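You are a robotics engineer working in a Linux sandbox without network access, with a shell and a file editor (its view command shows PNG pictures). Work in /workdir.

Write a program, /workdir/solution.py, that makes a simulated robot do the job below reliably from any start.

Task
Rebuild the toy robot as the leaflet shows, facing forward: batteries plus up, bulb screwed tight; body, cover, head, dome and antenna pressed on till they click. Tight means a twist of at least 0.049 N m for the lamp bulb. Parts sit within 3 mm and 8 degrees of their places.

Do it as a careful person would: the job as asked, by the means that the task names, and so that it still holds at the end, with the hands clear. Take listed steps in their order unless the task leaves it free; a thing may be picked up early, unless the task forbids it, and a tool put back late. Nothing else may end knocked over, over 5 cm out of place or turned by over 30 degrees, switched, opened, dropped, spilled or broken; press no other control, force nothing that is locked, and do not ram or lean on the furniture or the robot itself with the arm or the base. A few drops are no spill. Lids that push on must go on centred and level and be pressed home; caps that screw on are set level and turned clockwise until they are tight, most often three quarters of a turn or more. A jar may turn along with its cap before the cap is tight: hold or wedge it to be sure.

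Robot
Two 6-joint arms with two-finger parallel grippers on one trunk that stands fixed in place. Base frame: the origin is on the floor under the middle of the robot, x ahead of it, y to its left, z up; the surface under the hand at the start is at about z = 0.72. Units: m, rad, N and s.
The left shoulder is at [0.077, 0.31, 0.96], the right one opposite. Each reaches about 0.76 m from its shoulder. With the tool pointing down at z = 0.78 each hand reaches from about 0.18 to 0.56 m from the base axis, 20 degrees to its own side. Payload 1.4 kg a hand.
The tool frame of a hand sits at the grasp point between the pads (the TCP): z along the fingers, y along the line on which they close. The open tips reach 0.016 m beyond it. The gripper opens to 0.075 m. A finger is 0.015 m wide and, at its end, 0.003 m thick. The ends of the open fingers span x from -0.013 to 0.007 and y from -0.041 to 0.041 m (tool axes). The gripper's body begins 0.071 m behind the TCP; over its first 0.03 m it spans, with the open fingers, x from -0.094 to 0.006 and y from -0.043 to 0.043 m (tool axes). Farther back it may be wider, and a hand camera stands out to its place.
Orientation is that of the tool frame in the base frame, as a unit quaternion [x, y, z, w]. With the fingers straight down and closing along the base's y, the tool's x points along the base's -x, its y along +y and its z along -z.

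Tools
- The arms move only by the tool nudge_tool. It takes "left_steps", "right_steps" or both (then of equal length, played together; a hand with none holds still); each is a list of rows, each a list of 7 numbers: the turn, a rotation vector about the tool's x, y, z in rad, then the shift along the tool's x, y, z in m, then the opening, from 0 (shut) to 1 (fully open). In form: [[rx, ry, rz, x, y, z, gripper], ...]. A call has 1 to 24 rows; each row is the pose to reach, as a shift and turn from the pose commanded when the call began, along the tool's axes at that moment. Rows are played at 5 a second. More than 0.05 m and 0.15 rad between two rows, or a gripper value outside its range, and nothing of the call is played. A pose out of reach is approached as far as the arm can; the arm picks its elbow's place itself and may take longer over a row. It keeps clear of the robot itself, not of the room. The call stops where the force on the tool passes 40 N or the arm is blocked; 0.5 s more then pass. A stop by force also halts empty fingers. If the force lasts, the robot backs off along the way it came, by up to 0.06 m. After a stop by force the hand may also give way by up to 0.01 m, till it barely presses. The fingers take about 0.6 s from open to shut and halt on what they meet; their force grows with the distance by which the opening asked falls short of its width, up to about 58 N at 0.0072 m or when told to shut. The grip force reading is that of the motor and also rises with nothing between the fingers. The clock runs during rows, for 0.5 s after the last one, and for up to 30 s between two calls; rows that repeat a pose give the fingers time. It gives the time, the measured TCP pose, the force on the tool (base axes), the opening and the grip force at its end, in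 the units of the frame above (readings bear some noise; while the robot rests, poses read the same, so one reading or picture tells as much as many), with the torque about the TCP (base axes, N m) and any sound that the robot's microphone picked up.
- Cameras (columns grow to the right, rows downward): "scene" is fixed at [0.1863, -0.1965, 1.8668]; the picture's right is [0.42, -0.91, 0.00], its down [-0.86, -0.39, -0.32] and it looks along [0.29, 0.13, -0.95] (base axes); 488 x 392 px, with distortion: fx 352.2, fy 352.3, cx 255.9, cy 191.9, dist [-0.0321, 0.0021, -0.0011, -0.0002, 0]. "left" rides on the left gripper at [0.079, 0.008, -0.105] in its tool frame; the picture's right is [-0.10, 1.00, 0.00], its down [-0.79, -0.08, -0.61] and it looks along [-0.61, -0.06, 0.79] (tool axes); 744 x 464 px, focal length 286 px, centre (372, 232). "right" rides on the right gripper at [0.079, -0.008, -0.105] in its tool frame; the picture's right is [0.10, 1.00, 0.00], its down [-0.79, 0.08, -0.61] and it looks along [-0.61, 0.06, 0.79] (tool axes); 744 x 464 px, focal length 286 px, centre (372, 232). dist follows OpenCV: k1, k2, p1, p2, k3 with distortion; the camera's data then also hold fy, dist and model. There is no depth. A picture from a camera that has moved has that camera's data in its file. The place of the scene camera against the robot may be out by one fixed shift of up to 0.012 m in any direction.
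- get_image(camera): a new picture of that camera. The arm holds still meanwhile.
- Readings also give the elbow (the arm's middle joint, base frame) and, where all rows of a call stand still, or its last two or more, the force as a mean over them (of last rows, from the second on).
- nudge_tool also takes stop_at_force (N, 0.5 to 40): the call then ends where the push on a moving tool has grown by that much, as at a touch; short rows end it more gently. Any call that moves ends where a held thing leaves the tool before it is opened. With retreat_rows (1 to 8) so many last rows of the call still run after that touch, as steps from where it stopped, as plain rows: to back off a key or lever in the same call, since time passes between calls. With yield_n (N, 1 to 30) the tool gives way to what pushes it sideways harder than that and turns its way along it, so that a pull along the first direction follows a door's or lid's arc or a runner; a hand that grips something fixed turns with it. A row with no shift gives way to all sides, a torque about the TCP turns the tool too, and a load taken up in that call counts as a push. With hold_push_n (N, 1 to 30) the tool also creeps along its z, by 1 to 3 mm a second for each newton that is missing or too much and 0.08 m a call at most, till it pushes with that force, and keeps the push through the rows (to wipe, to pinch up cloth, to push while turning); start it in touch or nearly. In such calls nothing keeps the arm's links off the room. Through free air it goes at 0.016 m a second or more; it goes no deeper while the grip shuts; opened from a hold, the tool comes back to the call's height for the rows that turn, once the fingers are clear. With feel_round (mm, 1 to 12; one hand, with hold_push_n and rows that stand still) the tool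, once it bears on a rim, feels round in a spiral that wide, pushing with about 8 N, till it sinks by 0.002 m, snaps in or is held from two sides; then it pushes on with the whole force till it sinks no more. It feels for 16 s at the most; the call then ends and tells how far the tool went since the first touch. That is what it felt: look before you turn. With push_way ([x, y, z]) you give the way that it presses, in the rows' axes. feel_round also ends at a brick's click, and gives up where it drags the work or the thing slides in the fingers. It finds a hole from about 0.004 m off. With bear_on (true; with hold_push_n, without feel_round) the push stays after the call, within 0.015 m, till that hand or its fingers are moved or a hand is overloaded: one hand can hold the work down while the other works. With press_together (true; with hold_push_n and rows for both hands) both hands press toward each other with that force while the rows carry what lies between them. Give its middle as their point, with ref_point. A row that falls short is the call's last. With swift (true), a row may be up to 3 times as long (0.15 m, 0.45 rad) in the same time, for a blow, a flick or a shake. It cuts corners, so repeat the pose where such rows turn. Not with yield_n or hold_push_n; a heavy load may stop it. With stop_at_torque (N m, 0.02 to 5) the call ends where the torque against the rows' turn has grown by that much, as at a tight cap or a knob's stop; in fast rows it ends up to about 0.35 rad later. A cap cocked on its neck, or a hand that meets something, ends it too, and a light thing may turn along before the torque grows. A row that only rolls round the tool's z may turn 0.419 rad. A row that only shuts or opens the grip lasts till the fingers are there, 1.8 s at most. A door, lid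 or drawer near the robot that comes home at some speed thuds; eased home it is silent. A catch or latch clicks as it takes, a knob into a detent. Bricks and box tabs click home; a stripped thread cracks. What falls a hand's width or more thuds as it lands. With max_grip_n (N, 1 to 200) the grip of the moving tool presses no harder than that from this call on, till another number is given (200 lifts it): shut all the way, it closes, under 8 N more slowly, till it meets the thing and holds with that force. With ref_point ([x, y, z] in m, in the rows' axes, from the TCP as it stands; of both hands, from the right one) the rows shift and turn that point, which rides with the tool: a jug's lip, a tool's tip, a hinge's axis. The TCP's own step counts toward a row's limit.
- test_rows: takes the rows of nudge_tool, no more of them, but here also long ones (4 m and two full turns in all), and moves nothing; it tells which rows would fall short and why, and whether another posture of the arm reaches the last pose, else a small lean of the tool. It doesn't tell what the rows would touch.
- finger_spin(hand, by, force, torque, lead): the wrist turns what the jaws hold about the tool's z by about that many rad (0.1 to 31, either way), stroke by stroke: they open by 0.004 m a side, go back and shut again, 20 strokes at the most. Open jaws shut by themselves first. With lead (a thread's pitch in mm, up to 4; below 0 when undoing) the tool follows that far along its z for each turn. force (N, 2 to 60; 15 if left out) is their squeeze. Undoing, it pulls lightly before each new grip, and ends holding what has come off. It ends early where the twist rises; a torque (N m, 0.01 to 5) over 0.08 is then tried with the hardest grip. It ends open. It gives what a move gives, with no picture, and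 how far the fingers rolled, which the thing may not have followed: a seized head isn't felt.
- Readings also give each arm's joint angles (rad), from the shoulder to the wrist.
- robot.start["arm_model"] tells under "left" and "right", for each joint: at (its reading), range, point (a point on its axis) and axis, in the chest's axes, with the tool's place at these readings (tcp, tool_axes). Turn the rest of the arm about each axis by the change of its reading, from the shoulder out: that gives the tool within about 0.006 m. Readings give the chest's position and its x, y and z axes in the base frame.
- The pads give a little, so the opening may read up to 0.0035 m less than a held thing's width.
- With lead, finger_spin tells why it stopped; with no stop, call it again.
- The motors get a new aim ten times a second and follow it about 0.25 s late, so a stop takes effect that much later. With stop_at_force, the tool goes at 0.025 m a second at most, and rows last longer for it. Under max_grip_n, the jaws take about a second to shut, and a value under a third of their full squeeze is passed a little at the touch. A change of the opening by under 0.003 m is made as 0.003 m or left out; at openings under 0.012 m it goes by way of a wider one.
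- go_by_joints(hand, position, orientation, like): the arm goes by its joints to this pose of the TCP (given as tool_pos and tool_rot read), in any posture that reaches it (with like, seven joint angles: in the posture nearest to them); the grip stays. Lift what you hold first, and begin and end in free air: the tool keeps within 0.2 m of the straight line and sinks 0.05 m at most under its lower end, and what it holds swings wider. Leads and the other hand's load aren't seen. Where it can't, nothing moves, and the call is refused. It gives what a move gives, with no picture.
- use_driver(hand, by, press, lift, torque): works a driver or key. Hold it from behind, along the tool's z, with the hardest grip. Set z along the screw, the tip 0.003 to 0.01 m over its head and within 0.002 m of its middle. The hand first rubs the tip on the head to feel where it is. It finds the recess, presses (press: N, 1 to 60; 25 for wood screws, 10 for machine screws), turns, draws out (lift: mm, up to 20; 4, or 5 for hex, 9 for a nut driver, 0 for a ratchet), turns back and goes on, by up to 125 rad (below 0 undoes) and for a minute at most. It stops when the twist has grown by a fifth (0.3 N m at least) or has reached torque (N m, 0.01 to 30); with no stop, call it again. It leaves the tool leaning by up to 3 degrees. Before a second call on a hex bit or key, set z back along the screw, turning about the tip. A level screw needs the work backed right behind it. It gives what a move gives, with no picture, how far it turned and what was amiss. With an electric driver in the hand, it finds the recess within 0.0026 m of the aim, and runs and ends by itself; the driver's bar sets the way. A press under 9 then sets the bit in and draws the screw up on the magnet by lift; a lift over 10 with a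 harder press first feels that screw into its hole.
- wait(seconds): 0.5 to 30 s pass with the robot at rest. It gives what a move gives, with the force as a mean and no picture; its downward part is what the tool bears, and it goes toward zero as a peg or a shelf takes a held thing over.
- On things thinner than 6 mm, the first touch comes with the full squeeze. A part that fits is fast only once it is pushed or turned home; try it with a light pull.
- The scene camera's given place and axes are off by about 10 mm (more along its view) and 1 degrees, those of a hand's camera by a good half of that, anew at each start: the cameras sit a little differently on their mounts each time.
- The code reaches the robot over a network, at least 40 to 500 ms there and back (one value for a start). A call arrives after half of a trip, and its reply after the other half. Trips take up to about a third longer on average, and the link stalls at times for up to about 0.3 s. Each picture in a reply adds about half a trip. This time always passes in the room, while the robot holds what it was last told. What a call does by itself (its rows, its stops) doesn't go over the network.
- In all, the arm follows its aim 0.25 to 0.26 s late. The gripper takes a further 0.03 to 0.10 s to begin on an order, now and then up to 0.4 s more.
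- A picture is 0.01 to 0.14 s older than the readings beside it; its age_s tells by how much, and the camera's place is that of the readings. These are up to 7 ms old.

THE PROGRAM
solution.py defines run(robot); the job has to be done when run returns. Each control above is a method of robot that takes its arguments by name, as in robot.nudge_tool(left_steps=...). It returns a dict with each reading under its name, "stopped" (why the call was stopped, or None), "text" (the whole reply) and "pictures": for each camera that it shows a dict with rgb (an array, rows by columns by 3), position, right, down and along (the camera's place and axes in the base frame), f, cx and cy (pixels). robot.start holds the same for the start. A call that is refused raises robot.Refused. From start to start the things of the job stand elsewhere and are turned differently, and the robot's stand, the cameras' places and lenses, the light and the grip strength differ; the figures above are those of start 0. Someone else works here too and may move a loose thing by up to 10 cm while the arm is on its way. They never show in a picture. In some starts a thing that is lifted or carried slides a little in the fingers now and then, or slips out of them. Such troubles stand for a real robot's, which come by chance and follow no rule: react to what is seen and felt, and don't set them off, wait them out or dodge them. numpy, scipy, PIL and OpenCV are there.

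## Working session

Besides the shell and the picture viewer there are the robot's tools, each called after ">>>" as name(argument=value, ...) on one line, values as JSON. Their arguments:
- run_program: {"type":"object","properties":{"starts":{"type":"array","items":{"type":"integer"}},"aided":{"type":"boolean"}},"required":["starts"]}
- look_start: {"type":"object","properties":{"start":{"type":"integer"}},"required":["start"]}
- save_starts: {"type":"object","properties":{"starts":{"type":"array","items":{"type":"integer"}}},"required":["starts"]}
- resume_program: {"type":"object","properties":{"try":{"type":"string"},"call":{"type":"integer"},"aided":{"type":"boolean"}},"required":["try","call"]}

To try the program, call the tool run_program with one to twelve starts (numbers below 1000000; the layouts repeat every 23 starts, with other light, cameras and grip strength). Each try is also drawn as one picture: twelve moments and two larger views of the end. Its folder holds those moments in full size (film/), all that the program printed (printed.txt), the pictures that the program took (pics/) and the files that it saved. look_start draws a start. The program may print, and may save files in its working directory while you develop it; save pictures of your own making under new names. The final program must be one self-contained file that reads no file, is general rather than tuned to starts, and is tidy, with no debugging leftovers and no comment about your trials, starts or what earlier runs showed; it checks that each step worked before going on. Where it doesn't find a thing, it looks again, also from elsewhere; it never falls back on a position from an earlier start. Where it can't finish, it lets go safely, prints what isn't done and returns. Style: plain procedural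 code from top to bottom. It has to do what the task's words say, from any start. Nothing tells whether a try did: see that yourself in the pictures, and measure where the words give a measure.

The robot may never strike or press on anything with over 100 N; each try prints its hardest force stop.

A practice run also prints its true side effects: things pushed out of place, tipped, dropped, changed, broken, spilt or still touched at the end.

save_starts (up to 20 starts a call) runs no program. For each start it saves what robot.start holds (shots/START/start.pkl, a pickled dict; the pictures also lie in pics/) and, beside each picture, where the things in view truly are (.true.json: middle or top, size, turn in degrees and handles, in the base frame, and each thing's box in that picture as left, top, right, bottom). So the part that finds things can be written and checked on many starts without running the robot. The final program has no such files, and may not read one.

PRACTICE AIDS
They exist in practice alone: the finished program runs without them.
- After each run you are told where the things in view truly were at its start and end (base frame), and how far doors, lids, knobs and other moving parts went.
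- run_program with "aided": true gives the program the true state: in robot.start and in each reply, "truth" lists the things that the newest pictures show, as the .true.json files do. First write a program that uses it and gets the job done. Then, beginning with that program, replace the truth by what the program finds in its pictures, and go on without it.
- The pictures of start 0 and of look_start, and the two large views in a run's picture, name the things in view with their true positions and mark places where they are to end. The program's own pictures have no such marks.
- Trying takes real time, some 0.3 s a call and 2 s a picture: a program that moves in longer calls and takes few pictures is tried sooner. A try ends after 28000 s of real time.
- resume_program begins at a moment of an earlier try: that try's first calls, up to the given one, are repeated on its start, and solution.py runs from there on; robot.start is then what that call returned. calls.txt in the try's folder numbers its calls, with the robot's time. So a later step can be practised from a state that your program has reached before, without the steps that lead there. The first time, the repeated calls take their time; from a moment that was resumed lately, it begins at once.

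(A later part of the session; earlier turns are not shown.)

```bash
cd /workdir; cat src/c_vision.py src/d_world.py src/e_room.py
```

```text
# ---------------------------------------------------------------- Fitting a shape to a picture

WOOD_TINT = np.array([0.19, -0.42])
MARGIN = 40


def chroma(rgb):
    level = np.log(rgb + np.float32(6))
    return level[..., 0] - level[..., 1], level[..., 2] - level[..., 1]


def ramp(x, nought, one):
    return np.clip((x - nought) / (one - nought), 0, 1)


def wood_balance(rgb):
    """The gains that give the table top its usual tint and brightness, or None if too little of it shows."""
    pixels = cv2.blur(rgb, (5, 5))[::5, ::5].reshape(-1, 3).astype(np.float32)
    u, v = chroma(pixels)
    wood = pixels[(u > 0.04) & (u < 0.42) & (v < -0.2) & (v > -0.8) & (pixels[:, 1] > 50)]
    if len(wood) < 0.08 * len(pixels):
        return None
    wood = wood[wood[:, 1] > np.percentile(wood[:, 1], 40)]
    red, blue = np.exp(WOOD_TINT - np.median(chroma(wood), 1))
    return np.array([red, 1, blue]) * 145 / np.median(wood[:, 1])


def colour_maps(image):
    """For each colour's name, how well each pixel agrees with it (0 to 255)."""
    u, v = chroma(image)
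    light = np.maximum(np.maximum(image[..., 0], image[..., 1]), image[..., 2])
    cool = v - 0.55 * np.minimum(u, 0)
    around = cv2.morphologyEx(light, cv2.MORPH_CLOSE, np.ones((11, 11), np.uint8))
    plain = ramp(np.abs(u), 0.65, 0.35)
    maps = dict(
        any=plain, steel=0.85 * plain * ramp(v, -0.9, -0.6),
        grey=plain * ramp(u, 0.2, 0.12) * ramp(cool, -0.34, -0.22) * ramp(light, 15, 40),
        dark=ramp(light, 85, 55) * ramp(np.abs(u), 0.9, 0.5),
        stripe=plain * ramp(light / (around + 1), 0.8, 0.6) * ramp(around, 40, 60) * ramp(cool, -0.45, -0.25),
        red=ramp(u, 0.35, 0.6) * ramp(v, -0.85, -0.5),
        teal=ramp(u, -0.35, -0.7) * ramp(v, -0.6, -0.35),
        orange=ramp(u, 0.2, 0.35) * ramp(v, -0.7, -1.0),
        yellow=ramp(u, 0.6, 0.4) * ramp(u, -0.65, -0.35) * ramp(v, -0.3, -0.6),
        green=ramp(u, 0, -0.22) * ramp(v, -0.28, -0.45),
        cream=ramp(u, 0.175, 0.13) * ramp(u, -0.3, -0.1) * ramp(v, -0.18, -0.3),
        glass=plain * ramp(u, 0.13, 0.05) * ramp(cool, -0.38, -0.26))
    return np.stack([(255 * maps[name]).astype(np.uint8) for name in COLOURS])


def make_view(picture, gain):
    soft = cv2.GaussianBlur(picture['rgb'].astype(np.float32) * np.float32(gain), (0, 0), 0.6)
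    level = np.sqrt(cv2.GaussianBlur(soft, (0, 0), 2.0) / 110 + 0.12)
    gx, gy = (cv2.Scharr(soft, -1, *order, scale=1 / 32) / level for order in ((1, 0), (0, 1)))
    grain = max(1.6, 2.2 * float(np.percentile(np.linalg.norm(gx[::3, ::3], axis=2), 35)))
    return dict(gx=gx, gy=gy, grain=grain, colours=colour_maps(soft), f=picture['f'],
                centre=np.array([picture['cx'], picture['cy']]) - 0.5, size=np.array(soft.shape[1::-1]))


def project(view, points):
    return view['centre'] + view['f'] * points[..., :2] / np.maximum(points[..., 2:], 0.01)


def hidden(screens, eye, points, grow):
    """Which points lie behind the screens as seen from the eye, all in the screens' frame."""
    out = np.zeros(len(points), bool)
    far = np.linalg.norm(points - eye, axis=1)
    rays, to = (points - eye) / far[:, None], screens['middles'] - eye
    along = to @ rays.T
    close = ((to * to).sum(1)[:, None] - along ** 2 < (screens['radii'][:, None] + grow) ** 2) & (along - screens['radii'][:, None] < far)
    for k in np.flatnonzero(close.any(1)):
        near, planes = np.flatnonzero(close[k] & ~out), screens['planes'][k]
        slope = rays[near] @ planes[:, :3].T + 1e-12
        t = -(planes[:, :3] @ eye + planes[:, 3] + 0.12 * MM - grow) / slope
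        out[near] = np.where(slope < 0, t, 0).max(1) < np.minimum(np.where(slope >= 0, t, 9).min(1), far[near] - 0.3 * MM)
    return out


def in_sight(view, model, T, points, others):
    """Which points of a model at T (in the camera's frame) show. The others are (screens, the camera's pose among them, margin)."""
    points = apply(T, points)
    pixels = project(view, points)
    seen = (points[:, 2] > 0.02) & (pixels > 3).all(1) & (pixels < view['size'] - 4).all(1)
    for screens, camera, grow in [(model['screens'], inv(T), 0.0), *others]:
        seen[seen] = ~hidden(screens, camera[:3, 3], apply(camera, points[seen]), grow)
    return seen


def outline(view, model, T, others=()):
    """The edge points that show: their places in the model, their normals in the picture and their weights."""
    edges = model['edges']
    rays = unit(inv(T)[:3, 3] - edges[:, :3])
    a, b = (rays * edges[:, 6:9]).sum(1), (rays * edges[:, 9:12]).sum(1)
    crease = (np.maximum(a, b) > 0.12) & ((a + b > 0.3) | (a * b < 0))
    keep = np.flatnonzero(np.where(edges[:, 12] > 0, crease, a * b < 0))
    keep = keep[in_sight(view, model, T, edges[keep, :3], others)]
    edges, rays = edges[keep], rays[keep]
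    across, outward = np.cross(edges[:, 3:6], rays), edges[:, 6:9] + edges[:, 9:12]
    normals = np.where(edges[:, 12:13] > 0, across, outward - rays * (outward * rays).sum(1)[:, None]) @ T[:3, :3].T
    nearness = np.minimum(1, 0.16 / apply(T, edges[:, :3])[:, 2])
    return edges[:, :3], unit(normals[:, :2]), edges[:, 13] * np.linalg.norm(across, axis=1) * nearness


def skin_points(view, model, T, others, most):
    """The skin points that show, their colours and their weights; a rare colour counts for more."""
    skin = model['skin']
    facing = (unit(inv(T)[:3, 3] - skin[:, :3]) * skin[:, 3:6]).sum(1)
    keep = np.flatnonzero((facing > 0.2) & (skin[:, 6] > 0))[:most]
    keep = keep[in_sight(view, model, T, skin[keep, :3], others)]
    colour = skin[keep, 6].astype(int)
    return skin[keep, :3], colour, facing[keep] / np.sqrt(np.bincount(colour, minlength=1)[colour] + 4)


def colour_share(view, model, T, others=()):
    points, colour, weight = skin_points(view, model, T, others, 500)
    u, v = np.round(project(view, apply(T, points))).astype(int).T
    return view['colours'][colour, v, u] @ weight / 255 / (weight.sum() + 0.05)


def edge_strength(view, across, along):
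    power = np.einsum('...i,...i', across, across) - 2 * np.einsum('...i,...i', along, along)
    slope = np.maximum(np.sqrt(np.maximum(power, 0)) - 0.7 * view['grain'], 0)
    return slope / (slope + 2 * view['grain'])


def scan(view, pixels, normals, reach):
    """The four strongest edges of the picture along each normal: their offsets in pixels and their strengths."""
    steps = np.arange(-reach, reach + 0.1, 0.5)
    line = pixels[:, None] + steps[:, None] * normals[:, None]
    lines = [(line + aside * normals[:, None, ::-1] * [1, -1]).astype(np.float32) for aside in (-1.2, 0, 1.2)]
    gx, gy = (sum(cv2.remap(view[name], at, None, cv2.INTER_CUBIC) for at in lines) / 3 for name in ('gx', 'gy'))
    nx, ny = normals.T.astype(np.float32)[:, :, None, None]
    across, along = gx * nx + gy * ny, gx * ny - gy * nx
    slope = np.linalg.norm(across, axis=2)
    before, here, after = slope[:, :-2], slope[:, 1:-1], slope[:, 2:]
    strength = edge_strength(view, across, along)[:, 1:-1] * ((here > before) & (here >= after))
    strength *= np.minimum(1, 2.5 * here / (cv2.dilate(slope, np.ones((1, 11), np.uint8))[:, 1:-1] + 1e-6)) ** 2
    offset = steps[1:-1] + 0.25 * (before - after) / np.minimum(before - 2 * here + after, -1e-6)
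    best = np.argsort(-strength, 1)[:, :4]
    strength = np.take_along_axis(strength, best, 1)
    return np.where(strength > 0, np.take_along_axis(offset, best, 1), 99), strength


def fit(view, model, T, prior, others=(), expected=None, widths=(2.5, 1.4, 0.8)):
    """Moves a model from T till its edges lie on the picture's, held back by the prior covariance round the expected pose.

    Gives the pose, what the picture alone tells about it (information and pull), how much of the model shows,
    and the shares of its edges and colours that agree.
    """
    expected, firm = T if expected is None else expected, np.linalg.inv(prior)
    for width in widths:
        points, normals, weight = outline(view, model, T, others)
        if len(points) < 5:
            return dict(pose=T, shown=0.0, edges=0.0, colours=0.0, score=0.0)
        placed = apply(T, points)
        push = view['f'] / placed[:, 2:] * np.c_[normals, -(normals * placed[:, :2]).sum(1) / placed[:, 2]] @ T[:3, :3]
        J = np.c_[np.cross(points, push), push]
        offset, strength = scan(view, project(view, placed), normals, 2.5 * width + 1.5)
        back, step = firm @ untwist(inv(T) @ expected), np.zeros(6)
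        for sigma in np.array([1, 1, 0.85, 0.7, 0.7]) * width:
            likely = strength * np.exp(-0.5 * ((offset - (J @ step)[:, None]) / sigma) ** 2)
            total = likely.sum(1) + 1e-9
            trust = weight * total / (total + 0.15) * 0.5 / sigma ** 2
            information, pull = J.T @ (J * trust[:, None]), J.T @ (trust * (likely * offset).sum(1) / total)
            step = np.linalg.solve(firm + information, back + pull)
        T = T @ twist(step)
    hit = (np.minimum(1, 2.2 * strength) * np.exp(-0.5 * ((offset - (J @ step)[:, None]) / 0.8) ** 2)).max(1)
    edges, colours = hit @ weight / (weight.sum() + 2), colour_share(view, model, T, others)
    return dict(pose=T, information=information, pull=pull - information @ step, shown=weight.sum(), edges=edges, colours=colours,
                score=0.65 * edges + 0.35 * colours)


def coarse_maps(view):
    """Half-size maps of the edges in eight directions and of the colours, widened so that near misses still count."""
    if 'coarse' not in view:
        maps = []
        for c, s in np.float32([(np.cos(a), np.sin(a)) for a in np.arange(8) * np.pi / 8]):
            strength = edge_strength(view, view['gx'] * c + view['gy'] * s, view['gx'] * s - view['gy'] * c)
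            strength = cv2.GaussianBlur(cv2.dilate(strength, np.ones((3, 3), np.uint8)), (0, 0), 1.0)
            maps.append((strength - 0.5 * cv2.blur(strength, (15, 15)))[::2, ::2])
        maps += [cv2.GaussianBlur(m, (0, 0), 0.8)[::2, ::2] / np.float32(255) for m in view['colours']]
        view['coarse'] = np.pad(np.stack(maps), ((0, 0), (MARGIN, MARGIN), (MARGIN, MARGIN)))
    return view['coarse']


def slide(view, model, T, reach, others=(), peaks=1):
    """Slides a model over the picture by up to so many pixels; gives the best pairs of score and pose."""
    points, normals, weight = outline(view, model, T, others)
    if len(points) < 8:
        return []
    skin, colour, share = skin_points(view, model, T, others, 160)
    few = slice(None, None, len(points) // 220 + 1)
    layers = np.r_[np.round(np.arctan2(normals[few, 1], normals[few, 0]) * 8 / np.pi).astype(int) % 8, 8 + colour]
    weights = np.float32(np.r_[1.3 * weight[few] / (weight[few].sum() + 3), 0.5 * share / (share.sum() + 0.1)])
    half = min(MARGIN - 1, int(reach / 2))
    u, v = np.round(project(view, apply(T, np.vstack([points[few], skin]))) / 2).astype(int).T + MARGIN - half
    windows = np.lib.stride_tricks.sliding_window_view(coarse_maps(view), (2 * half + 1,) * 2, (1, 2))
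    score = np.tensordot(weights, windows[layers, v, u], 1)
    tops = np.argwhere(score >= cv2.dilate(score, np.ones((5, 5), np.uint8)))
    scale = 2 * apply(T, model['middle'])[2] / view['f']
    return [(score[i, j], shift([(j - half) * scale, (i - half) * scale, 0]) @ T) for i, j in tops[np.argsort(-score[tuple(tops.T)])[:peaks]]]


# ---------------------------------------------------------------- One Kalman filter for the things and the arms' errors

PARTS = ['base', 'leg 1', 'leg 2', 'body', 'battery 1', 'battery 2', 'panel', 'cover', 'arm 1', 'arm 2', 'head', 'bulb', 'dome', 'antenna']
FOAMS = ['rack', 'tray']
BLOCKS = ['stand'] + [f'{hand} {what}' for hand in SIDE for what in ('shoulder', 'camera', 'offset', 'sag', 'drift')] + FOAMS + PARTS
SPAN = {name: slice(6 * i, 6 * i + 6) for i, name in enumerate(BLOCKS)}
SIZE = 6 * len(BLOCKS)
DRIFT = np.array([1.2, 1.2, 1.5, 3, 3, 3]) * 1e-3

now = {}     # the robot, its last reply and the filter's covariance
arms = {}    # for each hand: its joints as read and as aimed, its jaws, its camera's colour gains
frames = {}  # for each thing, camera and shoulder: what it is on, and its pose there
errors = {}  # for each hand: its joints' offsets, their sag under the arm's weight, and the rest, which drifts


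def kind_of(name):
    return name.split()[0]


def shape(name):
    return model_of(kind_of(name))


def known():
    return [name for name in FOAMS + PARTS if name in frames]


def riding(parent):
    """The things that a hand or a thing carries."""
    return [name for name in known() if frames[name]['on'] == parent]


def enter(name, parent, T, covariance):
    frames[name] = dict(on=parent, pose=T, misses=0, trust=0)
    now['P'][SPAN[name]] = now['P'][:, SPAN[name]] = 0
    loosen(name, covariance)


def loosen(name, covariance):
    now['P'][SPAN[name], SPAN[name]] += covariance


def begin(robot):
    now.update(robot=robot, reply=robot.start, P=np.zeros((SIZE, SIZE)))
    frames.clear()
    enter('stand', 'room', np.eye(4), spread_about(np.eye(4), [0, 0, 0.9], [0.5, 0.8, 0.3], [6, 4, 4]))
    for hand in SIDE:
        q, picture = read_joints(hand, robot.start), robot.start['pictures'][hand]
        arms[hand] = dict(q=q, aim=q, opening=75 * MM, width=75 * MM, gain=np.ones(3), bias=np.zeros(6))
        axes, _, more = np.linalg.svd(np.array([picture['right'], picture['down'], picture['along']]).T)
        enter(hand + ' shoulder', 'stand', np.eye(4), spread_about(np.eye(4), shoulder(hand), 0.3, 2))
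        enter(hand + ' camera', hand, inv(forward(hand, q)) @ pose(axes @ more, picture['position']), spread(0.6, 5))
        for what, sigma in dict(offset=np.array([1, 1, 1, 3, 3, 3]) * DEG, sag=np.array([0, 2, 2, 5, 5, 5]) * 1e-3, drift=DRIFT).items():
            errors[f'{hand} {what}'] = np.zeros(6)
            loosen(f'{hand} {what}', np.diag(sigma ** 2))


def take_in(reply):
    """Notes a reply's readings. The farther an arm has gone, the less is left of what was known of its drift."""
    now['reply'] = reply
    for hand, arm in arms.items():
        q, drift = read_joints(hand, reply), hand + ' drift'
        kept = np.exp(-np.linalg.norm(q - arm['q']) / 0.3)
        errors[drift] *= kept
        now['P'][SPAN[drift]] *= kept
        now['P'][:, SPAN[drift]] *= kept
        loosen(drift, np.diag((1 - kept ** 2) * DRIFT ** 2))
        arm.update(q=q, width=reply[hand + '_gripper_width'])


def joint_error(hand, q):
    return errors[hand + ' offset'] + errors[hand + ' sag'] * own_weight(q) + errors[hand + ' drift']


def step_up(name):
    """What a hand, camera or thing is on, and its pose there."""
    if name in SIDE:
        return name + ' shoulder', forward(name, arms[name]['q'] + joint_error(name, arms[name]['q']))
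    return frames[name]['on'], frames[name]['pose']


def where(name):
    if name == 'room':
        return np.eye(4)
    parent, T = step_up(name)
    return where(parent) @ T


def middle_of(name):
    return apply(where(name), shape(name)['middle'])


def sway(name):
    """The twist of a hand, camera or thing, in its own axes, for each number in the filter."""
    J = np.zeros((6, SIZE))
    if name == 'room':
        return J
    if name in SIDE:
        q = arms[name]['q']
        J[:, SPAN[name + ' offset']] = J[:, SPAN[name + ' drift']] = jacobian(name, q + joint_error(name, q))
        J[:, SPAN[name + ' sag']] = J[:, SPAN[name + ' offset']] * own_weight(q)
    else:
        J[:, SPAN[name]] = np.eye(6)
    parent, T = step_up(name)
    return J + adjoint(inv(T)) @ sway(parent)


def relative(frame, name):
    """The pose of a thing in a frame, and its sway there."""
    T = inv(where(frame)) @ where(name)
    return T, sway(name) - adjoint(inv(T)) @ sway(frame)


def learn(J, information, pull):
    PJ = now['P'] @ J.T
    gain = PJ @ np.linalg.inv(np.eye(len(J)) + information @ J @ PJ)
    P = now['P'] - gain @ information @ PJ.T
    now['P'], change = (P + P.T) / 2, gain @ pull
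    for name, frame in frames.items():
        frame['pose'] = frame['pose'] @ twist(change[SPAN[name]])
    for name in errors:
        errors[name] += change[SPAN[name]]


def assume(frame, name, wanted, point, degrees, millimetres):
    """Tells the filter that a thing has this pose in a frame, within so much about and along the frame's axes at one of its points."""
    T, J = relative(frame, name)
    A = adjoint(inv(pose(wanted[:3, :3].T, point)))
    firm = np.linalg.inv(spread(degrees, millimetres))
    learn(A @ J, firm, firm @ A @ untwist(inv(T) @ wanted))


def move_onto(parent, name):
    """From now on the thing goes with this parent."""
    T, J = relative(parent, name)
    F = np.eye(SIZE)
    F[SPAN[name]] = J
    now['P'] = F @ now['P'] @ F.T
    frames[name].update(on=parent, pose=T)


def disturb(name, degrees, millimetres):
    """The thing may have moved by so much about and along the room's axes."""
    loosen(name, spread_about(where(name), shape(name)['middle'], degrees, millimetres))


def relabel(name, S):
    """Turns the thing's own frame."""
    F = np.eye(SIZE)
    F[SPAN[name], SPAN[name]] = adjoint(inv(S))
    now['P'] = F @ now['P'] @ F.T
    frames[name]['pose'] = frames[name]['pose'] @ S


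def tool_at(hand, q):
    return where(hand + ' shoulder') @ forward(hand, q + joint_error(hand, q))


def joints_for(hand, T):
    """The joint readings at which the tool truly has these poses."""
    q = backward(hand, inv(where(hand + ' shoulder')) @ T)
    return q - joint_error(hand, q)


# ---------------------------------------------------------------- Keeping clear of things

AMPLE = 0.03
TRUNK = (0.14, 1.03)  # how far forward and up the robot's own stand and shoulders go


@functools.cache
def gripper_balls(opening):
    """Balls (x, y, z, radius) that fill the fingers and then the gripper's body and camera, for an opening in mm."""
    balls = []
    for z, count in ((13.5, 4), (9.5, 5), (5, 5), (0, 5), (-6, 5), (-13, 5), (-22, 4), (-32, 4), (-44, 3), (-57, 4)):
        x, inner, outer = np.reshape([np.interp(-z, -FINGER[:, 0], column) for column in FINGER[:, 1:].T], (2, 3)).T
        radius = (outer - inner) / 2
        ends = np.c_[x + radius * BOTH, inner + radius + opening / 2, [z, z], radius]
        balls += [ball * [1, s, 1, 1] for ball in np.linspace(*ends, count) for s in BOTH]
    balls += [(x, y, -77, 16) for x in (-80, -56, -32, -8) for y in (-34, -12, 12, 34)]
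    balls += [(-44, 0, z, 34) for z in (-110, -140, -170)] + [(0, 0, -105, 15), (25, 0, -108, 15), (52, 0, -112, 16), (84, 0, -110, 22)]
    return np.array(balls) * MM


def placed(T, balls):
    points = balls[:, :3] @ np.swapaxes(T[..., :3, :3], -1, -2) + T[..., None, :3, 3]
    return np.concatenate([points, np.broadcast_to(balls[:, 3:], points.shape[:-1] + (1,))], -1)


def thing_balls(name):
    points = np.vstack([shape(name)['skin'][:60, :3], shape(name)['corners'][::len(shape(name)['corners']) // 24 + 1]])
    return np.c_[points, np.zeros(len(points))]


def hand_balls(hand):
    """The gripper and what it holds, in the tool's frame."""
    load = [placed(frames[name]['pose'], thing_balls(name)) for name in riding(hand)]
    return np.vstack([gripper_balls(round(arms[hand]['width'] / MM))] + load)


def arm_balls(hand, q):
    links = link_poses(hand, q + joint_error(hand, q))
    elbow, wrist, last = (links[i][..., :3, 3] for i in (2, 3, 4))
    points = np.stack([elbow + (wrist - elbow) * k / 4 for k in range(5)] + [last], -2)
    return np.concatenate([points, np.full(points.shape[:-1] + (1,), 0.045)], -1)


def gap_to(model, T, balls):
    """The least distance from each set of balls to a model at T, up to an ample one."""
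    flat, prisms = balls.reshape(-1, 4), model['prisms']
    gap = np.full(len(flat), AMPLE)
    points = apply(inv(T), flat[:, :3])
    low, high = model['corners'].min(0), model['corners'].max(0)
    near = np.flatnonzero(np.maximum(low - points, points - high).max(1) < flat[:, 3] + AMPLE)
    d = np.abs(points[near, None] - prisms[:, :3]) - prisms[:, 3:6]
    side = np.linalg.norm(np.maximum(d[..., :2], 0), axis=2) + np.minimum(d[..., :2].max(2), 0) - prisms[:, 6]
    d = np.hypot(np.maximum(side, 0), np.maximum(d[..., 2], 0)) + np.minimum(np.maximum(side, d[..., 2]), 0)
    gap[near] = np.minimum(AMPLE, d.min(1) - flat[near, 3])
    return gap.reshape(balls.shape[:-1]).min(-1)


def gap_to_room(balls, leave_out=()):
    """The same to the table, the robot's trunk and all that stands about."""
    x, z = balls[..., 0] - balls[..., 3], balls[..., 2] - balls[..., 3]
    gap = np.minimum(np.minimum(z - TABLE, np.maximum(x - TRUNK[0], z - TRUNK[1])).min(-1), AMPLE)
    low, high = (balls[..., :3] - balls[..., 3:]).reshape(-1, 3).min(0), (balls[..., :3] + balls[..., 3:]).reshape(-1, 3).max(0)
    for name in known() + ['shop'] * ('shop' in now):
        T = now['shop'] if name == 'shop' else where(name)
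        middle = apply(T, shape(name)['middle'])
        if name not in leave_out and np.linalg.norm(middle - np.clip(middle, low, high)) < shape(name)['radius'] + AMPLE:
            gap = np.minimum(gap, gap_to(shape(name), T, balls))
    return gap


def gap_to_arm(hand, q, balls):
    """The same to an arm at these joint angles."""
    own = hand_balls(hand)
    own = np.vstack([placed(tool_at(hand, q), own[(own[:, 3] > 0.005) | (np.arange(len(own)) % 5 == 0)]), arm_balls(hand, q)])
    flat = balls.reshape(-1, 4)
    gap = np.full(len(flat), AMPLE)
    reach = flat[:, 3:] + 0.045 + AMPLE
    near = np.flatnonzero(((flat[:, :3] > own[:, :3].min(0) - reach) & (flat[:, :3] < own[:, :3].max(0) + reach)).all(1))
    gap[near] = np.minimum(AMPLE, (cdist(flat[near, :3], own[:, :3]) - own[:, 3]).min(1) - flat[near, 3] - 0.008)
    return gap.reshape(balls.shape[:-1]).min(-1)


def gap_at(hand, q, other_arm=True):
    """How clear of everything the arm, with its jaws and load as they are, would be at these joint angles."""
    balls = np.concatenate([placed(tool_at(hand, q), hand_balls(hand)), arm_balls(hand, q)], -2)
    gap = gap_to_room(balls, riding(hand) + riding(OTHER[hand]))
    return np.minimum(gap, gap_to_arm(OTHER[hand], arms[OTHER[hand]]['q'], balls)) if other_arm else gap


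def travel_of(a, b):
    """About how far (m) the gripper goes between two sets of joint angles."""
    return np.linalg.norm((a - b) * [0.45, 0.45, 0.35, 0.2, 0.17, 0.1], axis=-1)


def find_way(hand, goal):
    """Closely spaced joint angles that lead clear of everything to the goal, and the gap at each; None if there is no way."""
    ends = np.array([arms[hand]['q'], goal])
    tools, end_gaps = tool_at(hand, ends), gap_at(hand, ends)
    if end_gaps[1] < -2 * MM:
        return None
    inward = unit((shoulder(hand) - tools[:, :3, 3]) * [1, 1, 0])
    asides = [shift(inward * back + [0, 0, up]) @ tools for up in (0.02, 0.05, 0.1, 0.17) for back in (0, 0.04, 0.12)]
    asides += [tools @ rise(-back) for back in (0.03, 0.07, 0.12)]
    chance = np.random.default_rng(1)
    strays = ends[0] + chance.random((50, 1)) * (ends[1] - ends[0]) + chance.normal([0, -0.4, 0.1, 0, 0, 0], 0.3, (50, 6))
    nodes = np.vstack([joints_for(hand, np.vstack(asides)), strays])
    nodes = nodes[leeway(nodes) > 0.05]
    nodes = np.vstack([ends, nodes[gap_at(hand, nodes) > min(0.008, end_gaps.min())]])
    cost, legs = travel_of(nodes[:, None], nodes) + 0.04, {}
    for _ in range(150):
        came_from, route = dijkstra(cost, indices=1, return_predecessors=True)[1], [0]
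        while route[-1] > 1 or len(route) == 1:
            route.append(came_from[route[-1]])
        if route[-1] < 0:
            return None
        for a, b in zip(route, route[1:]):
            if (a, b) not in legs:
                q = np.linspace(nodes[a], nodes[b], int(travel_of(nodes[a], nodes[b]) / 0.008) + 2)[1:]
                legs[a, b] = q, gap_at(hand, q)
                needed = np.minimum(0.018, (end_gaps - 2 * MM + 0.15 * travel_of(q[:, None], ends)).min(1))
                if (legs[a, b][1] < needed).any():
                    cost[a, b] = cost[b, a] = np.inf
                    break
        else:
            return [np.concatenate(part) for part in zip(*[legs[leg] for leg in zip(route, route[1:])])]
    return None
```

```bash
cd /workdir; cat src/f_motion.py src/g_sight.py
```

```text
# ---------------------------------------------------------------- Moving soft arms

SLIDING = np.array([4.5, 21, 12, 10, 10, 9]) * 1e-3      # how far a moving joint trails its aim
STICKING = np.array([9, 26, 18, 15, 15, 13]) * 1e-3      # how far the aim must lead before a joint breaks loose
CREEPING = np.array([0.07, 0.016, 0.03, 0.05, 0.05, 0.08])  # the share of a smaller lead that it makes up in a second
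STIFFNESS = np.array([80, 80, 80, 10, 10, 10.0])
ROW_TIME = 0.2


def play(hand, aims, opening=None, **options):
    """Plays joint aims as rows, and gives the replies' text. After a stop the arm is eased where it stands."""
    arm, text = arms[hand], ''
    arm['opening'] = arm['opening'] if opening is None else min(opening, 75 * MM)
    aims, rows = np.clip(aims, LOWEST - [0, 0, 0.1, 0, 0, 0], HIGHEST), []
    for a, b in zip([arm['aim'], *aims], aims):
        step = inv(forward(hand, a)) @ forward(hand, b)
        rows += list(np.linspace(a, b, int(max(np.linalg.norm(step[:3, 3]) / 0.044, angle_of(step) / 0.135)) + 2)[1:])
    for first in range(0, len(rows), 24):
        steps = inv(forward(hand, arm['aim'])) @ forward(hand, np.array(rows[first:first + 24]))
        steps = [untwist(step).tolist() + [float(np.clip(arm['opening'] / (75 * MM), 0, 1))] for step in steps]
        reply = now['robot'].nudge_tool(**{hand + '_steps': steps}, **options)
        take_in(reply)
        arm['aim'], text = rows[first + len(steps) - 1], text + reply['text']
        if reply['stopped']:
            ease(hand)
            raise RuntimeError(f'the {hand} arm was stopped ({reply["stopped"]})')
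    return text


def ease(hand):
    """Sets the arm's aim to where it stands."""
    arm = arms[hand]
    arm['aim'] = np.clip(arm['q'] + arm['bias'], LOWEST - [0, 0, 0.1, 0, 0, 0], HIGHEST)
    T = forward(hand, arm['aim'])
    try:
        take_in(now['robot'].go_by_joints(hand=hand, position=T[:3, 3].tolist(), orientation=Rotation.from_matrix(T[:3, :3]).as_quat().tolist()))
    except now['robot'].Refused:
        print(f'The {hand} arm could not be eased.')


def follow(hand, way, opening=None, **options):
    """Leads the joints along a way by as much as they trail, and leaves them unstrained at its end."""
    arm = arms[hand]
    steps = np.diff([arm['q'], *way], axis=0)
    sense = np.tanh(np.diff([arm['q'], *way], axis=0) / 0.0007)
    aims = way + SLIDING * sense + arm['bias']
    text = play(hand, [*aims, aims[-1], aims[-1], way[-1] + arm['bias']], opening, **options)
    slid = np.abs(steps[-4:].sum(0)) > 0.015
    arm['bias'] = arm['bias'] + 0.2 * slid * np.clip(way[-1] - arm['q'], -0.008, 0.008)
    return text


def glide(hand, T, pace=0.008, opening=None, **options):
    """Moves the tool in a straight line, by so much a row."""
    start = where(hand)
    change = untwist(inv(start) @ T)
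    count = int(max(np.linalg.norm(change[3:]), 0.1 * np.linalg.norm(change[:3])) / pace) + 2
    way = joints_for(hand, np.array([start @ twist(change * (k + 1) / count) for k in range(count)]))
    if leeway(way).min() < -0.02:
        raise RuntimeError(f'a pose is out of the {hand} arm\'s reach')
    return follow(hand, way, opening, **options)


def go(hand, goal):
    """Takes the arm to these joint angles by a clear way, slowly where that is narrow. The other arm makes room if it must."""
    found = find_way(hand, goal)
    if found is None and travel_of(arms[OTHER[hand]]['q'], home(OTHER[hand])) > 0.03 and travel_of(goal, home(hand)) > 0:
        go(OTHER[hand], home(OTHER[hand]))
        found = find_way(hand, goal)
    if found is None:
        raise RuntimeError(f'the {hand} arm has no clear way')
    way = np.vstack([arms[hand]['q'], found[0]])
    pace = np.minimum(np.clip(1.4 * found[1], 0.01, 0.04), 0.007 + 0.7 * travel_of(way[1:], goal))
    rows = np.r_[0, np.cumsum(travel_of(way[1:], way[:-1]) / pace)]
    times = np.linspace(0, rows[-1], int(rows[-1]) + 2)[1:]
    follow(hand, np.array([np.interp(times, rows, joint) for joint in way.T]).T)
    if np.abs(arms[hand]['q'] - goal).max() > 0.06:
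        ease(hand)
        raise RuntimeError(f'the {hand} arm fell short')


def home(hand):
    return backward(hand, shift([0.29, 0.4 * SIDE[hand], 0.97]) @ DOWN)


def set_jaws(hand, opening, **options):
    return play(hand, [arms[hand]['q'] + arms[hand]['bias']], opening, **options)


def point_rates(hand, point):
    """How each joint turns the tool and shifts one of its points, in the room's axes."""
    q = arms[hand]['q']
    return adjoint(inv(pose(where(hand)[:3, :3].T, point))) @ jacobian(hand, q + joint_error(hand, q))


def miss_of(hand, T, point):
    """The turn and the shift of one of the tool's points that are still to be made, in the room's axes."""
    tool = where(hand)
    return np.r_[untwist(T @ inv(tool))[:3], apply(T, point) - apply(tool, point)]


def creep(hand, T, point, degrees, millimetres):
    """Brings the tool and one of its points this near to a pose, with leads too small to make the joints jump."""
    arm, weight = arms[hand], 1 / np.sqrt(np.diag(spread(degrees, millimetres)))
    for _ in range(7):
        miss = weight * miss_of(hand, T, point)
        if np.linalg.norm(miss) < 1:
            return
        rates = weight[:, None] * point_rates(hand, point)
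        for count in (5, 9, 15, 23):
            most = 0.75 * STICKING * CREEPING * count * ROW_TIME
            step = most * lsq_linear(np.vstack([rates * most, 0.05 * np.eye(6)]), np.r_[miss, np.zeros(6)], (-1, 1)).x
            if np.linalg.norm(rates @ step - miss) < 0.4:
                break
        aims = arm['q'] + arm['bias'] + step / (CREEPING * count * ROW_TIME) + np.linspace(0 * step, step, count)
        play(hand, [*aims, arm['q'] + arm['bias'] + step])


# ---------------------------------------------------------------- Seeing where things are

UP, X, Y = (0, 0), 0, 1
WAYS = dict(  # how each kind of thing may lie: an axis, and the degrees by which it is turned about that
    rack=[UP], tray=[UP], base=[UP], body=[(X, 90), (Y, 90), (Y, -90), UP, (X, -90)], cover=[UP],
    head=[UP, (X, 90), (X, -90), (Y, 90), (Y, -90), (X, 180)], arm=[UP, (X, 90), (X, -90)], panel=[UP, (X, 90), (X, -90)],
    leg=[UP, (X, 90), (Y, 90)], battery=[UP, (X, 90)], dome=[UP, (X, 90), (X, 137), (X, 180)], bulb=[UP, (X, 90)], antenna=[(X, 90)])
TELLS = [  # a colour that gives a kind away, the least and most of it that shows (square mm), and the score that a fit must reach
    ('base', 'teal', 2500, 12000, 0.62), ('body', 'red', 1500, 10000, 0.62), ('cover', 'teal', 1500, 9000, 0.6), ('head', 'red', 25, 800, 0.61),
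    ('arm', 'red', 50, 900, 0.63), ('panel', 'cream', 400, 3500, 0.55), ('leg', 'stripe', 50, 1200, 0.65), ('battery', 'green', 80, 800, 0.65),
    ('dome', 'red', 60, 330, 0.62), ('dome', 'glass', 500, 2500, 0.63), ('bulb', 'orange', 70, 450, 0.5), ('antenna', 'red', 40, 220, 0.56)]
BERTHS = [  # where a kind is kept on its foam (mm)
    ('cover', 'rack', (-30, -3, 16)), ('arm', 'rack', (-75, 65, 21)), ('arm', 'rack', (30, 65, 21)), ('panel', 'tray', (52, -65, 3.5))]
ROUND = ('battery', 'bulb', 'dome', 'antenna')
FOUND, SURE = 0.62, 0.75


def lying(kind, way):
    """The pose of a thing that lies in this way on the ground, with its middle over the origin."""
    R, model = turn(way[0], way[1] * DEG), model_of(kind)
    return shift(-np.r_[apply(R, model['middle'])[:2], apply(R, model['corners'])[:, 2].min()]) @ R


def headings(kind, way, step):
    whole = step if kind in ROUND and way[1] % 180 == 0 else 180 if kind == 'leg' else 360
    return turn(2, np.arange(0, whole, step) * DEG)


@functools.cache
def lookalikes(kind):
    """The turns of a thing that change its looks only in details."""
    cube = [pose(R, np.zeros(3)) for R in np.round(Rotation.create_group('O').as_matrix())]
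    turns = dict(head=cube, body=[R for R in cube if R[1, 1]], leg=[turn(2, np.pi / 2)], battery=[turn(0, np.pi)],
                 bulb=[turn(0, np.pi)], rack=[], tray=[], dome=[], antenna=[]).get(kind, [turn(2, np.pi)])
    centre = shift(dict(head=(0, 0, 0.02), body=(0, 0, 0.035), arm=(0.021, 0, 0)).get(kind, model_of(kind)['middle'] * [0, 0, 1]))
    return [centre @ R @ inv(centre) for R in turns if angle_of(R) > 0.1]


def evidence(found):
    return (found['score'] - 0.4) * found['shown']


def weigh_rivals(view, name, found, others, rivals):
    """Tries a fit's lookalikes, given as pairs of turn and lag. Gives the best fit and, if that is the same, the rivals still in the race."""
    prior = adjoint(shift(shape(name)['middle'])) @ spread(4, 4) @ adjoint(shift(-shape(name)['middle']))
    fits = [fit(view, shape(name), found['pose'] @ S, prior, others) for S in [np.eye(4)] + [S for S, _ in rivals]]
    lags = [lag + evidence(fits[0]) - evidence(other) for (_, lag), other in zip(rivals, fits[1:])]
    if min(lags, default=0) < -1:
        return fits[1 + np.argmin(lags)], None
    return found, [(S, lag) for (S, _), lag in zip(rivals, lags) if lag < 5 + 0.15 * evidence(fits[0])]


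def screens_for(eye, name, point, radius):
    """The grippers and the things that may hide a ball from a camera's pose."""
    screens = [(gripper_screens(round(arms[hand]['width'] / MM)), inv(where(hand)) @ eye, 1 * MM) for hand in SIDE]
    ray = point - eye[:3, 3]
    for other in known():
        to = middle_of(other) - eye[:3, 3]
        nearest = np.clip(to @ ray / (ray @ ray), 0, 1) * ray
        if other != name and np.linalg.norm(to - nearest) < radius + shape(other)['radius']:
            screens.append((shape(other)['screens'], inv(where(other)) @ eye, -0.7 * MM))
    return screens


def believe(view, model, T, J, found, coarseness=0.25):
    """Hands a fit to the filter. However many edges it rests on, it is good only to a part of a pixel."""
    point = apply(found['pose'], model['middle'])
    pixel, ray = coarseness * point[2] / view['f'], unit(apply(inv(found['pose']), np.zeros(3)) - model['middle'])
    A = adjoint(shift(model['middle']))
    floor = np.diag([model['radius'] ** -2] * 3 + [1.0] * 3)
    floor[3:, 3:] += np.outer(ray, ray) * (point[2] / model['radius']) ** 2
    soften = np.linalg.inv(np.eye(6) + found['information'] @ A @ floor @ A.T * pixel ** 2) * ramp(found['score'], 0.3, 0.8) ** 2
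    learn(J, soften @ found['information'], soften @ (found['pull'] + found['information'] @ untwist(inv(T) @ found['pose'])))


def fit_near(view, model, T, prior, others):
    """Fits a model that is expected at T, sliding it into place first where that is in doubt."""
    A = adjoint(shift(-model['middle']))
    about = A @ prior @ A.T
    scale = view['f'] / apply(T, model['middle'])[2]
    aside = scale * np.sqrt(np.trace((T[:3, :3] @ about[3:, 3:] @ T[:3, :3].T)[:2, :2]))
    turned = scale * model['radius'] * np.sqrt(np.trace(about[:3, :3]) / 6)
    starts = [T] * int(aside < 4) + [start for _, start in slide(view, model, T, 3 * aside + 4, others, 2) if aside > 1.5]
    widths = [width for width in (6, 4) if width < 2 * turned] + [2.5, 1.4, 0.8]
    return max((fit(view, model, start, prior, others, T, widths) for start in starts or [T]), key=lambda found: found['score'])


def sight(view, hand, name):
    """Corrects a thing's place by a picture. Gives how well it showed, or None if too little of it is in view."""
    model, frame = shape(name), frames[name]
    T, J = relative(hand + ' camera', name)
    if apply(T, model['middle'])[2] < 0.04:
        return None
    others = screens_for(where(hand + ' camera'), name, middle_of(name), model['radius'])
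    shown = outline(view, model, T, others)[2].sum()
    if shown < 9 or shown < 0.25 * outline(view | dict(centre=view['size'] * 5, size=view['size'] * 10), model, T)[2].sum():
        return None
    prior = J @ now['P'] @ J.T + spread(0.1, 0.1)
    found = fit_near(view, model, T, prior, others)
    if found['score'] < SURE:
        moved = spread_about(where(name), model['middle'], 5, 5)
        second = fit_near(view, model, T, prior + moved, others)
        if second['score'] > max(FOUND, found['score'] + 0.07) and second['shown'] > 0.7 * shown:
            found = second
            loosen(name, moved)
    frame['misses'] = (frame['misses'] + 1) * (found['score'] < 0.45)
    frame['trust'] = 0 if frame['misses'] else max(frame['trust'], quality(found))
    if frame['misses']:
        return found['score']
    if frame.get('rivals') and frame['on'] == 'room':
        found, frame['rivals'] = weigh_rivals(view, name, found, others, frame['rivals'])
        if frame['rivals'] is None:
            adopt(view, hand, name, found)
            return found['score']
    believe(view, model, T, J, found)
    rest_on_ground(name)
    return found['score']


def ground_under(points):
    """The height of the table or of the foam under each point."""
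    height = np.full(len(points), TABLE)
    for foam in set(FOAMS) & set(frames):
        height[(np.abs(apply(inv(where(foam)), points)[:, :2]) < [0.1, 0.095]).all(1)] = TABLE + 0.016
    return height


def rest_on_ground(name):
    """Once a thing is seen to lie flat on the table or on foam, tells the filter that it does so exactly."""
    frame, kind, T = frames[name], kind_of(name), where(name)
    if frame['on'] != 'room' or frame.get('resting'):
        return
    middle, corners = middle_of(name), apply(T, shape(name)['corners'])
    ground = np.full(1, TABLE) if name in FOAMS else ground_under(corners + 0.004 * unit(corners - middle))
    for way in WAYS[kind]:
        flat = lying(kind, way)
        up = flat[2, :3] if kind not in ROUND else np.r_[np.linalg.norm(flat[2, :2]) * unit(T[2, :2]), flat[2, 2]]
        tilt = np.cross(T[:3, :3] @ up, [0, 0, 1])
        height = ground[0] + apply(flat, shape(name)['middle'])[2]
        sunk = ground[0] > TABLE and way == UP and kind in ('battery', 'panel', 'bulb', 'arm')
        if np.ptp(ground) == 0 and not sunk and T[2, :3] @ up > np.cos(8 * DEG) and abs(height - middle[2]) < (0.03 if name in FOAMS else 0.008):
            wanted = shift([*middle[:2], height]) @ twist([*tilt, 0, 0, 0]) @ shift(-middle) @ T
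            slack = 3 if kind in ROUND and way != UP else 0.15
            assume('room', name, wanted, shape(name)['middle'], [slack, slack, 1e3], [1e4, 1e4, 0.4])
            frame['resting'] = True


def ray_point(view, eye, pixel, height):
    """Where a pixel's ray meets a height, and at what depth."""
    ray = eye[:3, :3] @ np.r_[(pixel - view['centre']) / view['f'], 1]
    depth = (height - eye[2, 3]) / min(ray[2], -1e-6)
    return eye[:3, 3] + depth * ray, depth


def loose_patches(view, hand, colour, least, most):
    """The pixels in the middle of those patches of a colour on the table that no known thing accounts for."""
    eye, mask = where(hand + ' camera'), (view['colours'][COLOURS.index(colour)] > 128).astype(np.uint8)
    plain = colour in ('stripe', 'glass')
    covers = [(gripper_screens(round(arms[h]['width'] / MM)), where(h)) for h in SIDE if plain or h == hand]
    covers += [(shape(name)['screens'], where(name)) for name in known() if not frames[name]['misses']
               and (colour == 'glass' if name in FOAMS else plain or COLOURS.index(colour) in shape(name)['skin'][:, 6])]
    covers += [(shape('shop')['screens'], now['shop'])] if 'shop' in now else []
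    for screens, T in covers:
        for corners in screens['corners']:
            corners = apply(inv(eye) @ T, corners)
            if corners[:, 2].min() > 0.01:
                ring = cv2.convexHull(np.round(project(view, corners)).astype(np.int32))
                cv2.polylines(cv2.fillConvexPoly(mask, ring, 0), [ring], True, 0, 7)
    mask = cv2.morphologyEx(mask, cv2.MORPH_OPEN if colour == 'glass' else cv2.MORPH_CLOSE, np.ones((5, 5), np.uint8))
    _, _, boxes, pixels = cv2.connectedComponentsWithStats(mask)
    patches = []
    for area, pixel in sorted(zip(boxes[1:, 4], pixels[1:]), key=lambda patch: -patch[0])[:40]:
        point, depth = ray_point(view, eye, pixel, TABLE + 0.025)
        area *= (depth / view['f'] / MM) ** 2 * depth / np.linalg.norm(point - eye[:3, 3])
        if least < area < most and 0.24 < point[0] < 0.78 and abs(point[1]) < 0.68 and depth < 0.45:
            patches.append(pixel)
    return patches[:5]


def search(view, hand, name, colour, pixel, least):
    """The best fit of a thing, lying in any of its ways, that puts one of its colours on a pixel; None if none is good."""
    kind, model, eye = kind_of(name), shape(name), where(hand + ' camera')
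    point, depth = ray_point(view, eye, pixel, TABLE + 0.025)
    others = screens_for(eye, name, point, 1.5 * model['radius'])
    size = model['radius'] * view['f'] / depth
    telling, tries = model['skin'][model['skin'][:, 6] == COLOURS.index(colour)], []
    for way in WAYS[kind]:
        for T in rise(TABLE + 0.008 * (kind != 'base')) @ headings(kind, way, 15) @ lying(kind, way):
            facing = np.maximum(telling[:, 3:6] @ T[:3, :3].T @ unit(eye[:3, 3] - point), 0) + 1e-6
            spot = apply(T, facing @ telling[:, :3] / facing.sum())
            tries += slide(view, model, inv(eye) @ shift(ray_point(view, eye, pixel, spot[2])[0] - spot) @ T, 0.55 * size + 4, others[:2])
    tries = sorted(tries, key=lambda pair: -pair[0])[:5]
    tries += [(1, inv(eye) @ where(foam) @ shift(np.multiply(berth, MM))) for kept, foam, berth in BERTHS if kept == kind and foam in frames]
    fits, centre = [], shift(model['middle'])
    for score, T in tries:
        for step in (14 * DEG, 14 * DEG, 7 * DEG) * (kind in ('head', 'body', 'dome')):
            turns = [T @ centre @ turn(axis, s * step) @ inv(centre) for axis in range(3) for s in BOTH]
            score, T = max([(score, T)] + [pair for U in turns for pair in slide(view, model, U, 6, others[:2])], key=lambda pair: pair[0])
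        prior = spread_about(eye @ T, model['middle'], 8, 12)
        found = fit(view, model, T, prior, others, None, [w for w in (6, 4) if w < size / 10] + [2.5, 2, 1.4, 0.8])
        points, colours, _ = skin_points(view, model, found['pose'], others, None)
        off = np.linalg.norm(project(view, apply(found['pose'], points[colours == COLOURS.index(colour)])) - pixel, axis=1)
        fits += [found] * int(off.min(initial=1e3) < 0.45 * size and quality(found) > least)
    return max(fits, key=evidence, default=None)


def quality(found):
    return found['score'] * found['shown'] / (found['shown'] + 3)


def adopt(view, hand, name, found):
    """Takes a thing that a search has found into the filter."""
    eye, rivals = where(hand + ' camera'), [(S, 0) for S in lookalikes(kind_of(name))]
    others = screens_for(eye, name, apply(eye @ found['pose'], shape(name)['middle']), shape(name)['radius'])
    found, left = weigh_rivals(view, name, found, others, rivals)
    enter(name, 'room', eye @ found['pose'], spread_about(eye @ found['pose'], shape(name)['middle'], 15, 40))
    frames[name].update(rivals=rivals if left is None else left, trust=quality(found))
    believe(view, shape(name), *relative(hand + ' camera', name), found)
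    rest_on_ground(name)
    if name == 'rack':
        now.setdefault('shop', where(name))


def spot_things(view, hand):
    """Searches a picture for all that is missing, the large things first."""
    for kind, colour, least, most, score in TELLS:
        names = [name for name in PARTS if kind_of(name) == kind and (name not in frames or frames[name]['on'] == 'room')]
        for pixel in loose_patches(view, hand, colour, least, most) if names else []:
            name = min(names, key=trust_in)
            found = trust_in(name) < 0.72 and search(view, hand, name, colour, pixel, max(score, trust_in(name) + 0.02))
            if found:
                adopt(view, hand, name, found)
        for name, foam, berth in [(name, foam, berth) for kept, foam, berth in BERTHS for name in names if kept == kind]:
            if not trust_in(foam) and trust_in(name) and where(name)[2, 2] > 0.9:
                eye, T = where(hand + ' camera'), where(name) @ shift(np.multiply(berth, -MM))
                others = screens_for(eye, foam, T[:3, 3], shape(foam)['radius'])
                found = fit_near(view, shape(foam), inv(eye) @ T, spread_about(T, np.multiply(berth, MM), 4, 6), others)
                if found['score'] > 0.7 and found['shown'] > 35:
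                    adopt(view, hand, foam, found)
                    frames[name]['pose'] = where(foam) @ shift(np.multiply(berth, MM))
                    disturb(name, 4, 6)
                    sight(view, hand, name)


def trust_in(name):
    """How well a thing has shown at best; nought if it has not been found, or was not where it should have shown."""
    return frames[name]['trust'] if name in frames else 0


def take_view(hand):
    picture = now['robot'].get_image(camera=hand)['pictures'][hand]
    gain = wood_balance(picture['rgb'])
    arms[hand]['gain'] = arms[hand]['gain'] if gain is None else gain
    return make_view(picture, arms[hand]['gain'])


def look(hand, names=None):
    """Takes a picture and corrects these things' places by it, or all places, searching it also for what is missing."""
    view = take_view(hand)
    scores = {name: sight(view, hand, name) or 0.0 for name in names or known() if name in frames}
    if names is None:
        spot_things(view, hand)
    return scores


def sight_fingers(view, hand):
    """Finds from the fingers in its picture how a camera sits on its hand."""
    model = finger_model(arms[hand]['width'] / MM)
    T, J = relative(hand + ' camera', hand)
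    prior = J @ now['P'] @ J.T + spread(0.1, 0.1)
    starts = [pair for depth in np.arange(-15, 16, 5) * MM for pair in slide(view, model, rise(depth) @ T, 70)]
    fits = [fit(view, model, start, prior, (), T, (4, 2.5, 1.4, 0.8)) for start in [T] + [s for _, s in sorted(starts, key=lambda pair: -pair[0])[:3]]]
    found = max(fits, key=lambda f: f['edges'])
    if found['edges'] > 0.6:
        believe(view, model, T, J, found, 1.0)
    return found['edges'] > 0.6


def aim_camera(hand, points, distance, tilt, across=None, beside=()):
    """Takes a camera to where it sees these points from about this far and this many degrees off the vertical.

    It looks across a given way if it can, and keeps clear of the other arm at the joint angles beside it.
    """
    target = points.mean(0)
    grid = np.meshgrid(np.arange(-180, 180, 15), np.arange(10, 81, 10), np.arange(-90, 91, 22.5), np.array([0.88, 1, 1.15, 1.35, 1.6]) * distance)
    azimuth, slope, roll, far = (values.ravel() for values in grid)
    gaze = shift(target) @ turn(2, azimuth * DEG) @ turn(1, np.pi - slope * DEG) @ turn(2, (roll + 90) * DEG) @ rise(-far)
    eyes = gaze @ turn(0, -23 * DEG)
    q = joints_for(hand, eyes @ inv(frames[hand + ' camera']['pose']))
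    cost = 0.7 * travel_of(q, arms[hand]['q']) + ((slope - tilt) / 35) ** 2 + 2 * np.abs(np.log(far / distance)) + (roll / 200) ** 2
    cost += 0 if across is None else 2 * (gaze[:, :3, 2] @ unit(across)) ** 2
    order = np.flatnonzero(leeway(q) > 0.08)
    order, choices = order[np.argsort(cost[order])], []
    for batch in np.split(order, range(60, len(order), 60)):
        clear = gap_at(hand, q[batch], False) if len(batch) else []
        for other in beside:
            clear = np.minimum(clear, gap_to_arm(OTHER[hand], other, np.concatenate([placed(tool_at(hand, q[batch]), hand_balls(hand)), arm_balls(hand, q[batch])], 1)))
        for k in batch[np.greater(clear, 0.018)][:20]:
            unseen = np.zeros(len(points), bool)
            for screens, eye, _ in screens_for(eyes[k], None, target, 0.03):
                if len(beside) or screens is not gripper_screens(round(arms[hand]['width'] / MM)):
                    unseen |= hidden(screens, eye[:3, 3], apply(eye @ inv(eyes[k]), points), -1.5 * MM)
            choices.append((cost[k] + 2.5 * unseen.mean(), k))
        if len(choices) >= 20:
            break
    for _, k in sorted(choices)[:4]:
        try:
            return go(hand, q[k])
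        except RuntimeError as trouble:
            print(f'Trying another viewpoint: {trouble}.')
    raise RuntimeError(f'the {hand} camera has no view of the place')


def calibrate_camera(hand):
    """Shows the camera its own fingers, at two openings, against the bare table."""
    for place in ([0.31, 0.43, 0.87], [0.29, 0.33, 0.87], [0.33, 0.5, 0.87]):
        go(hand, backward(hand, shift(np.multiply(place, [1, SIDE[hand], 1])) @ DOWN))
        seen = []
        for opening in (75, 30):
            set_jaws(hand, opening * MM)
            seen.append(sight_fingers(take_view(hand), hand))
        set_jaws(hand, 75 * MM)
        if all(seen):
            return
    raise RuntimeError(f'the {hand} camera does not show its fingers')


def lookouts(hand, swings):
    """Joint angles from which a camera sees the middle, the far and the near part of the table, at these swings of the arm."""
    poses = []
    for out, height, lean in ((0.45, 0.90, 18), (0.53, 0.89, 32), (0.33, 0.91, 6)):
        poses += [shift(shoulder(hand) * [1, 1, 0]) @ turn(2, swing * DEG) @ shift([out, 0, height]) @ turn(1, -lean * DEG) @ DOWN for swing in swings]
        swings = swings[::-1]
    return joints_for(hand, np.array(poses))
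```

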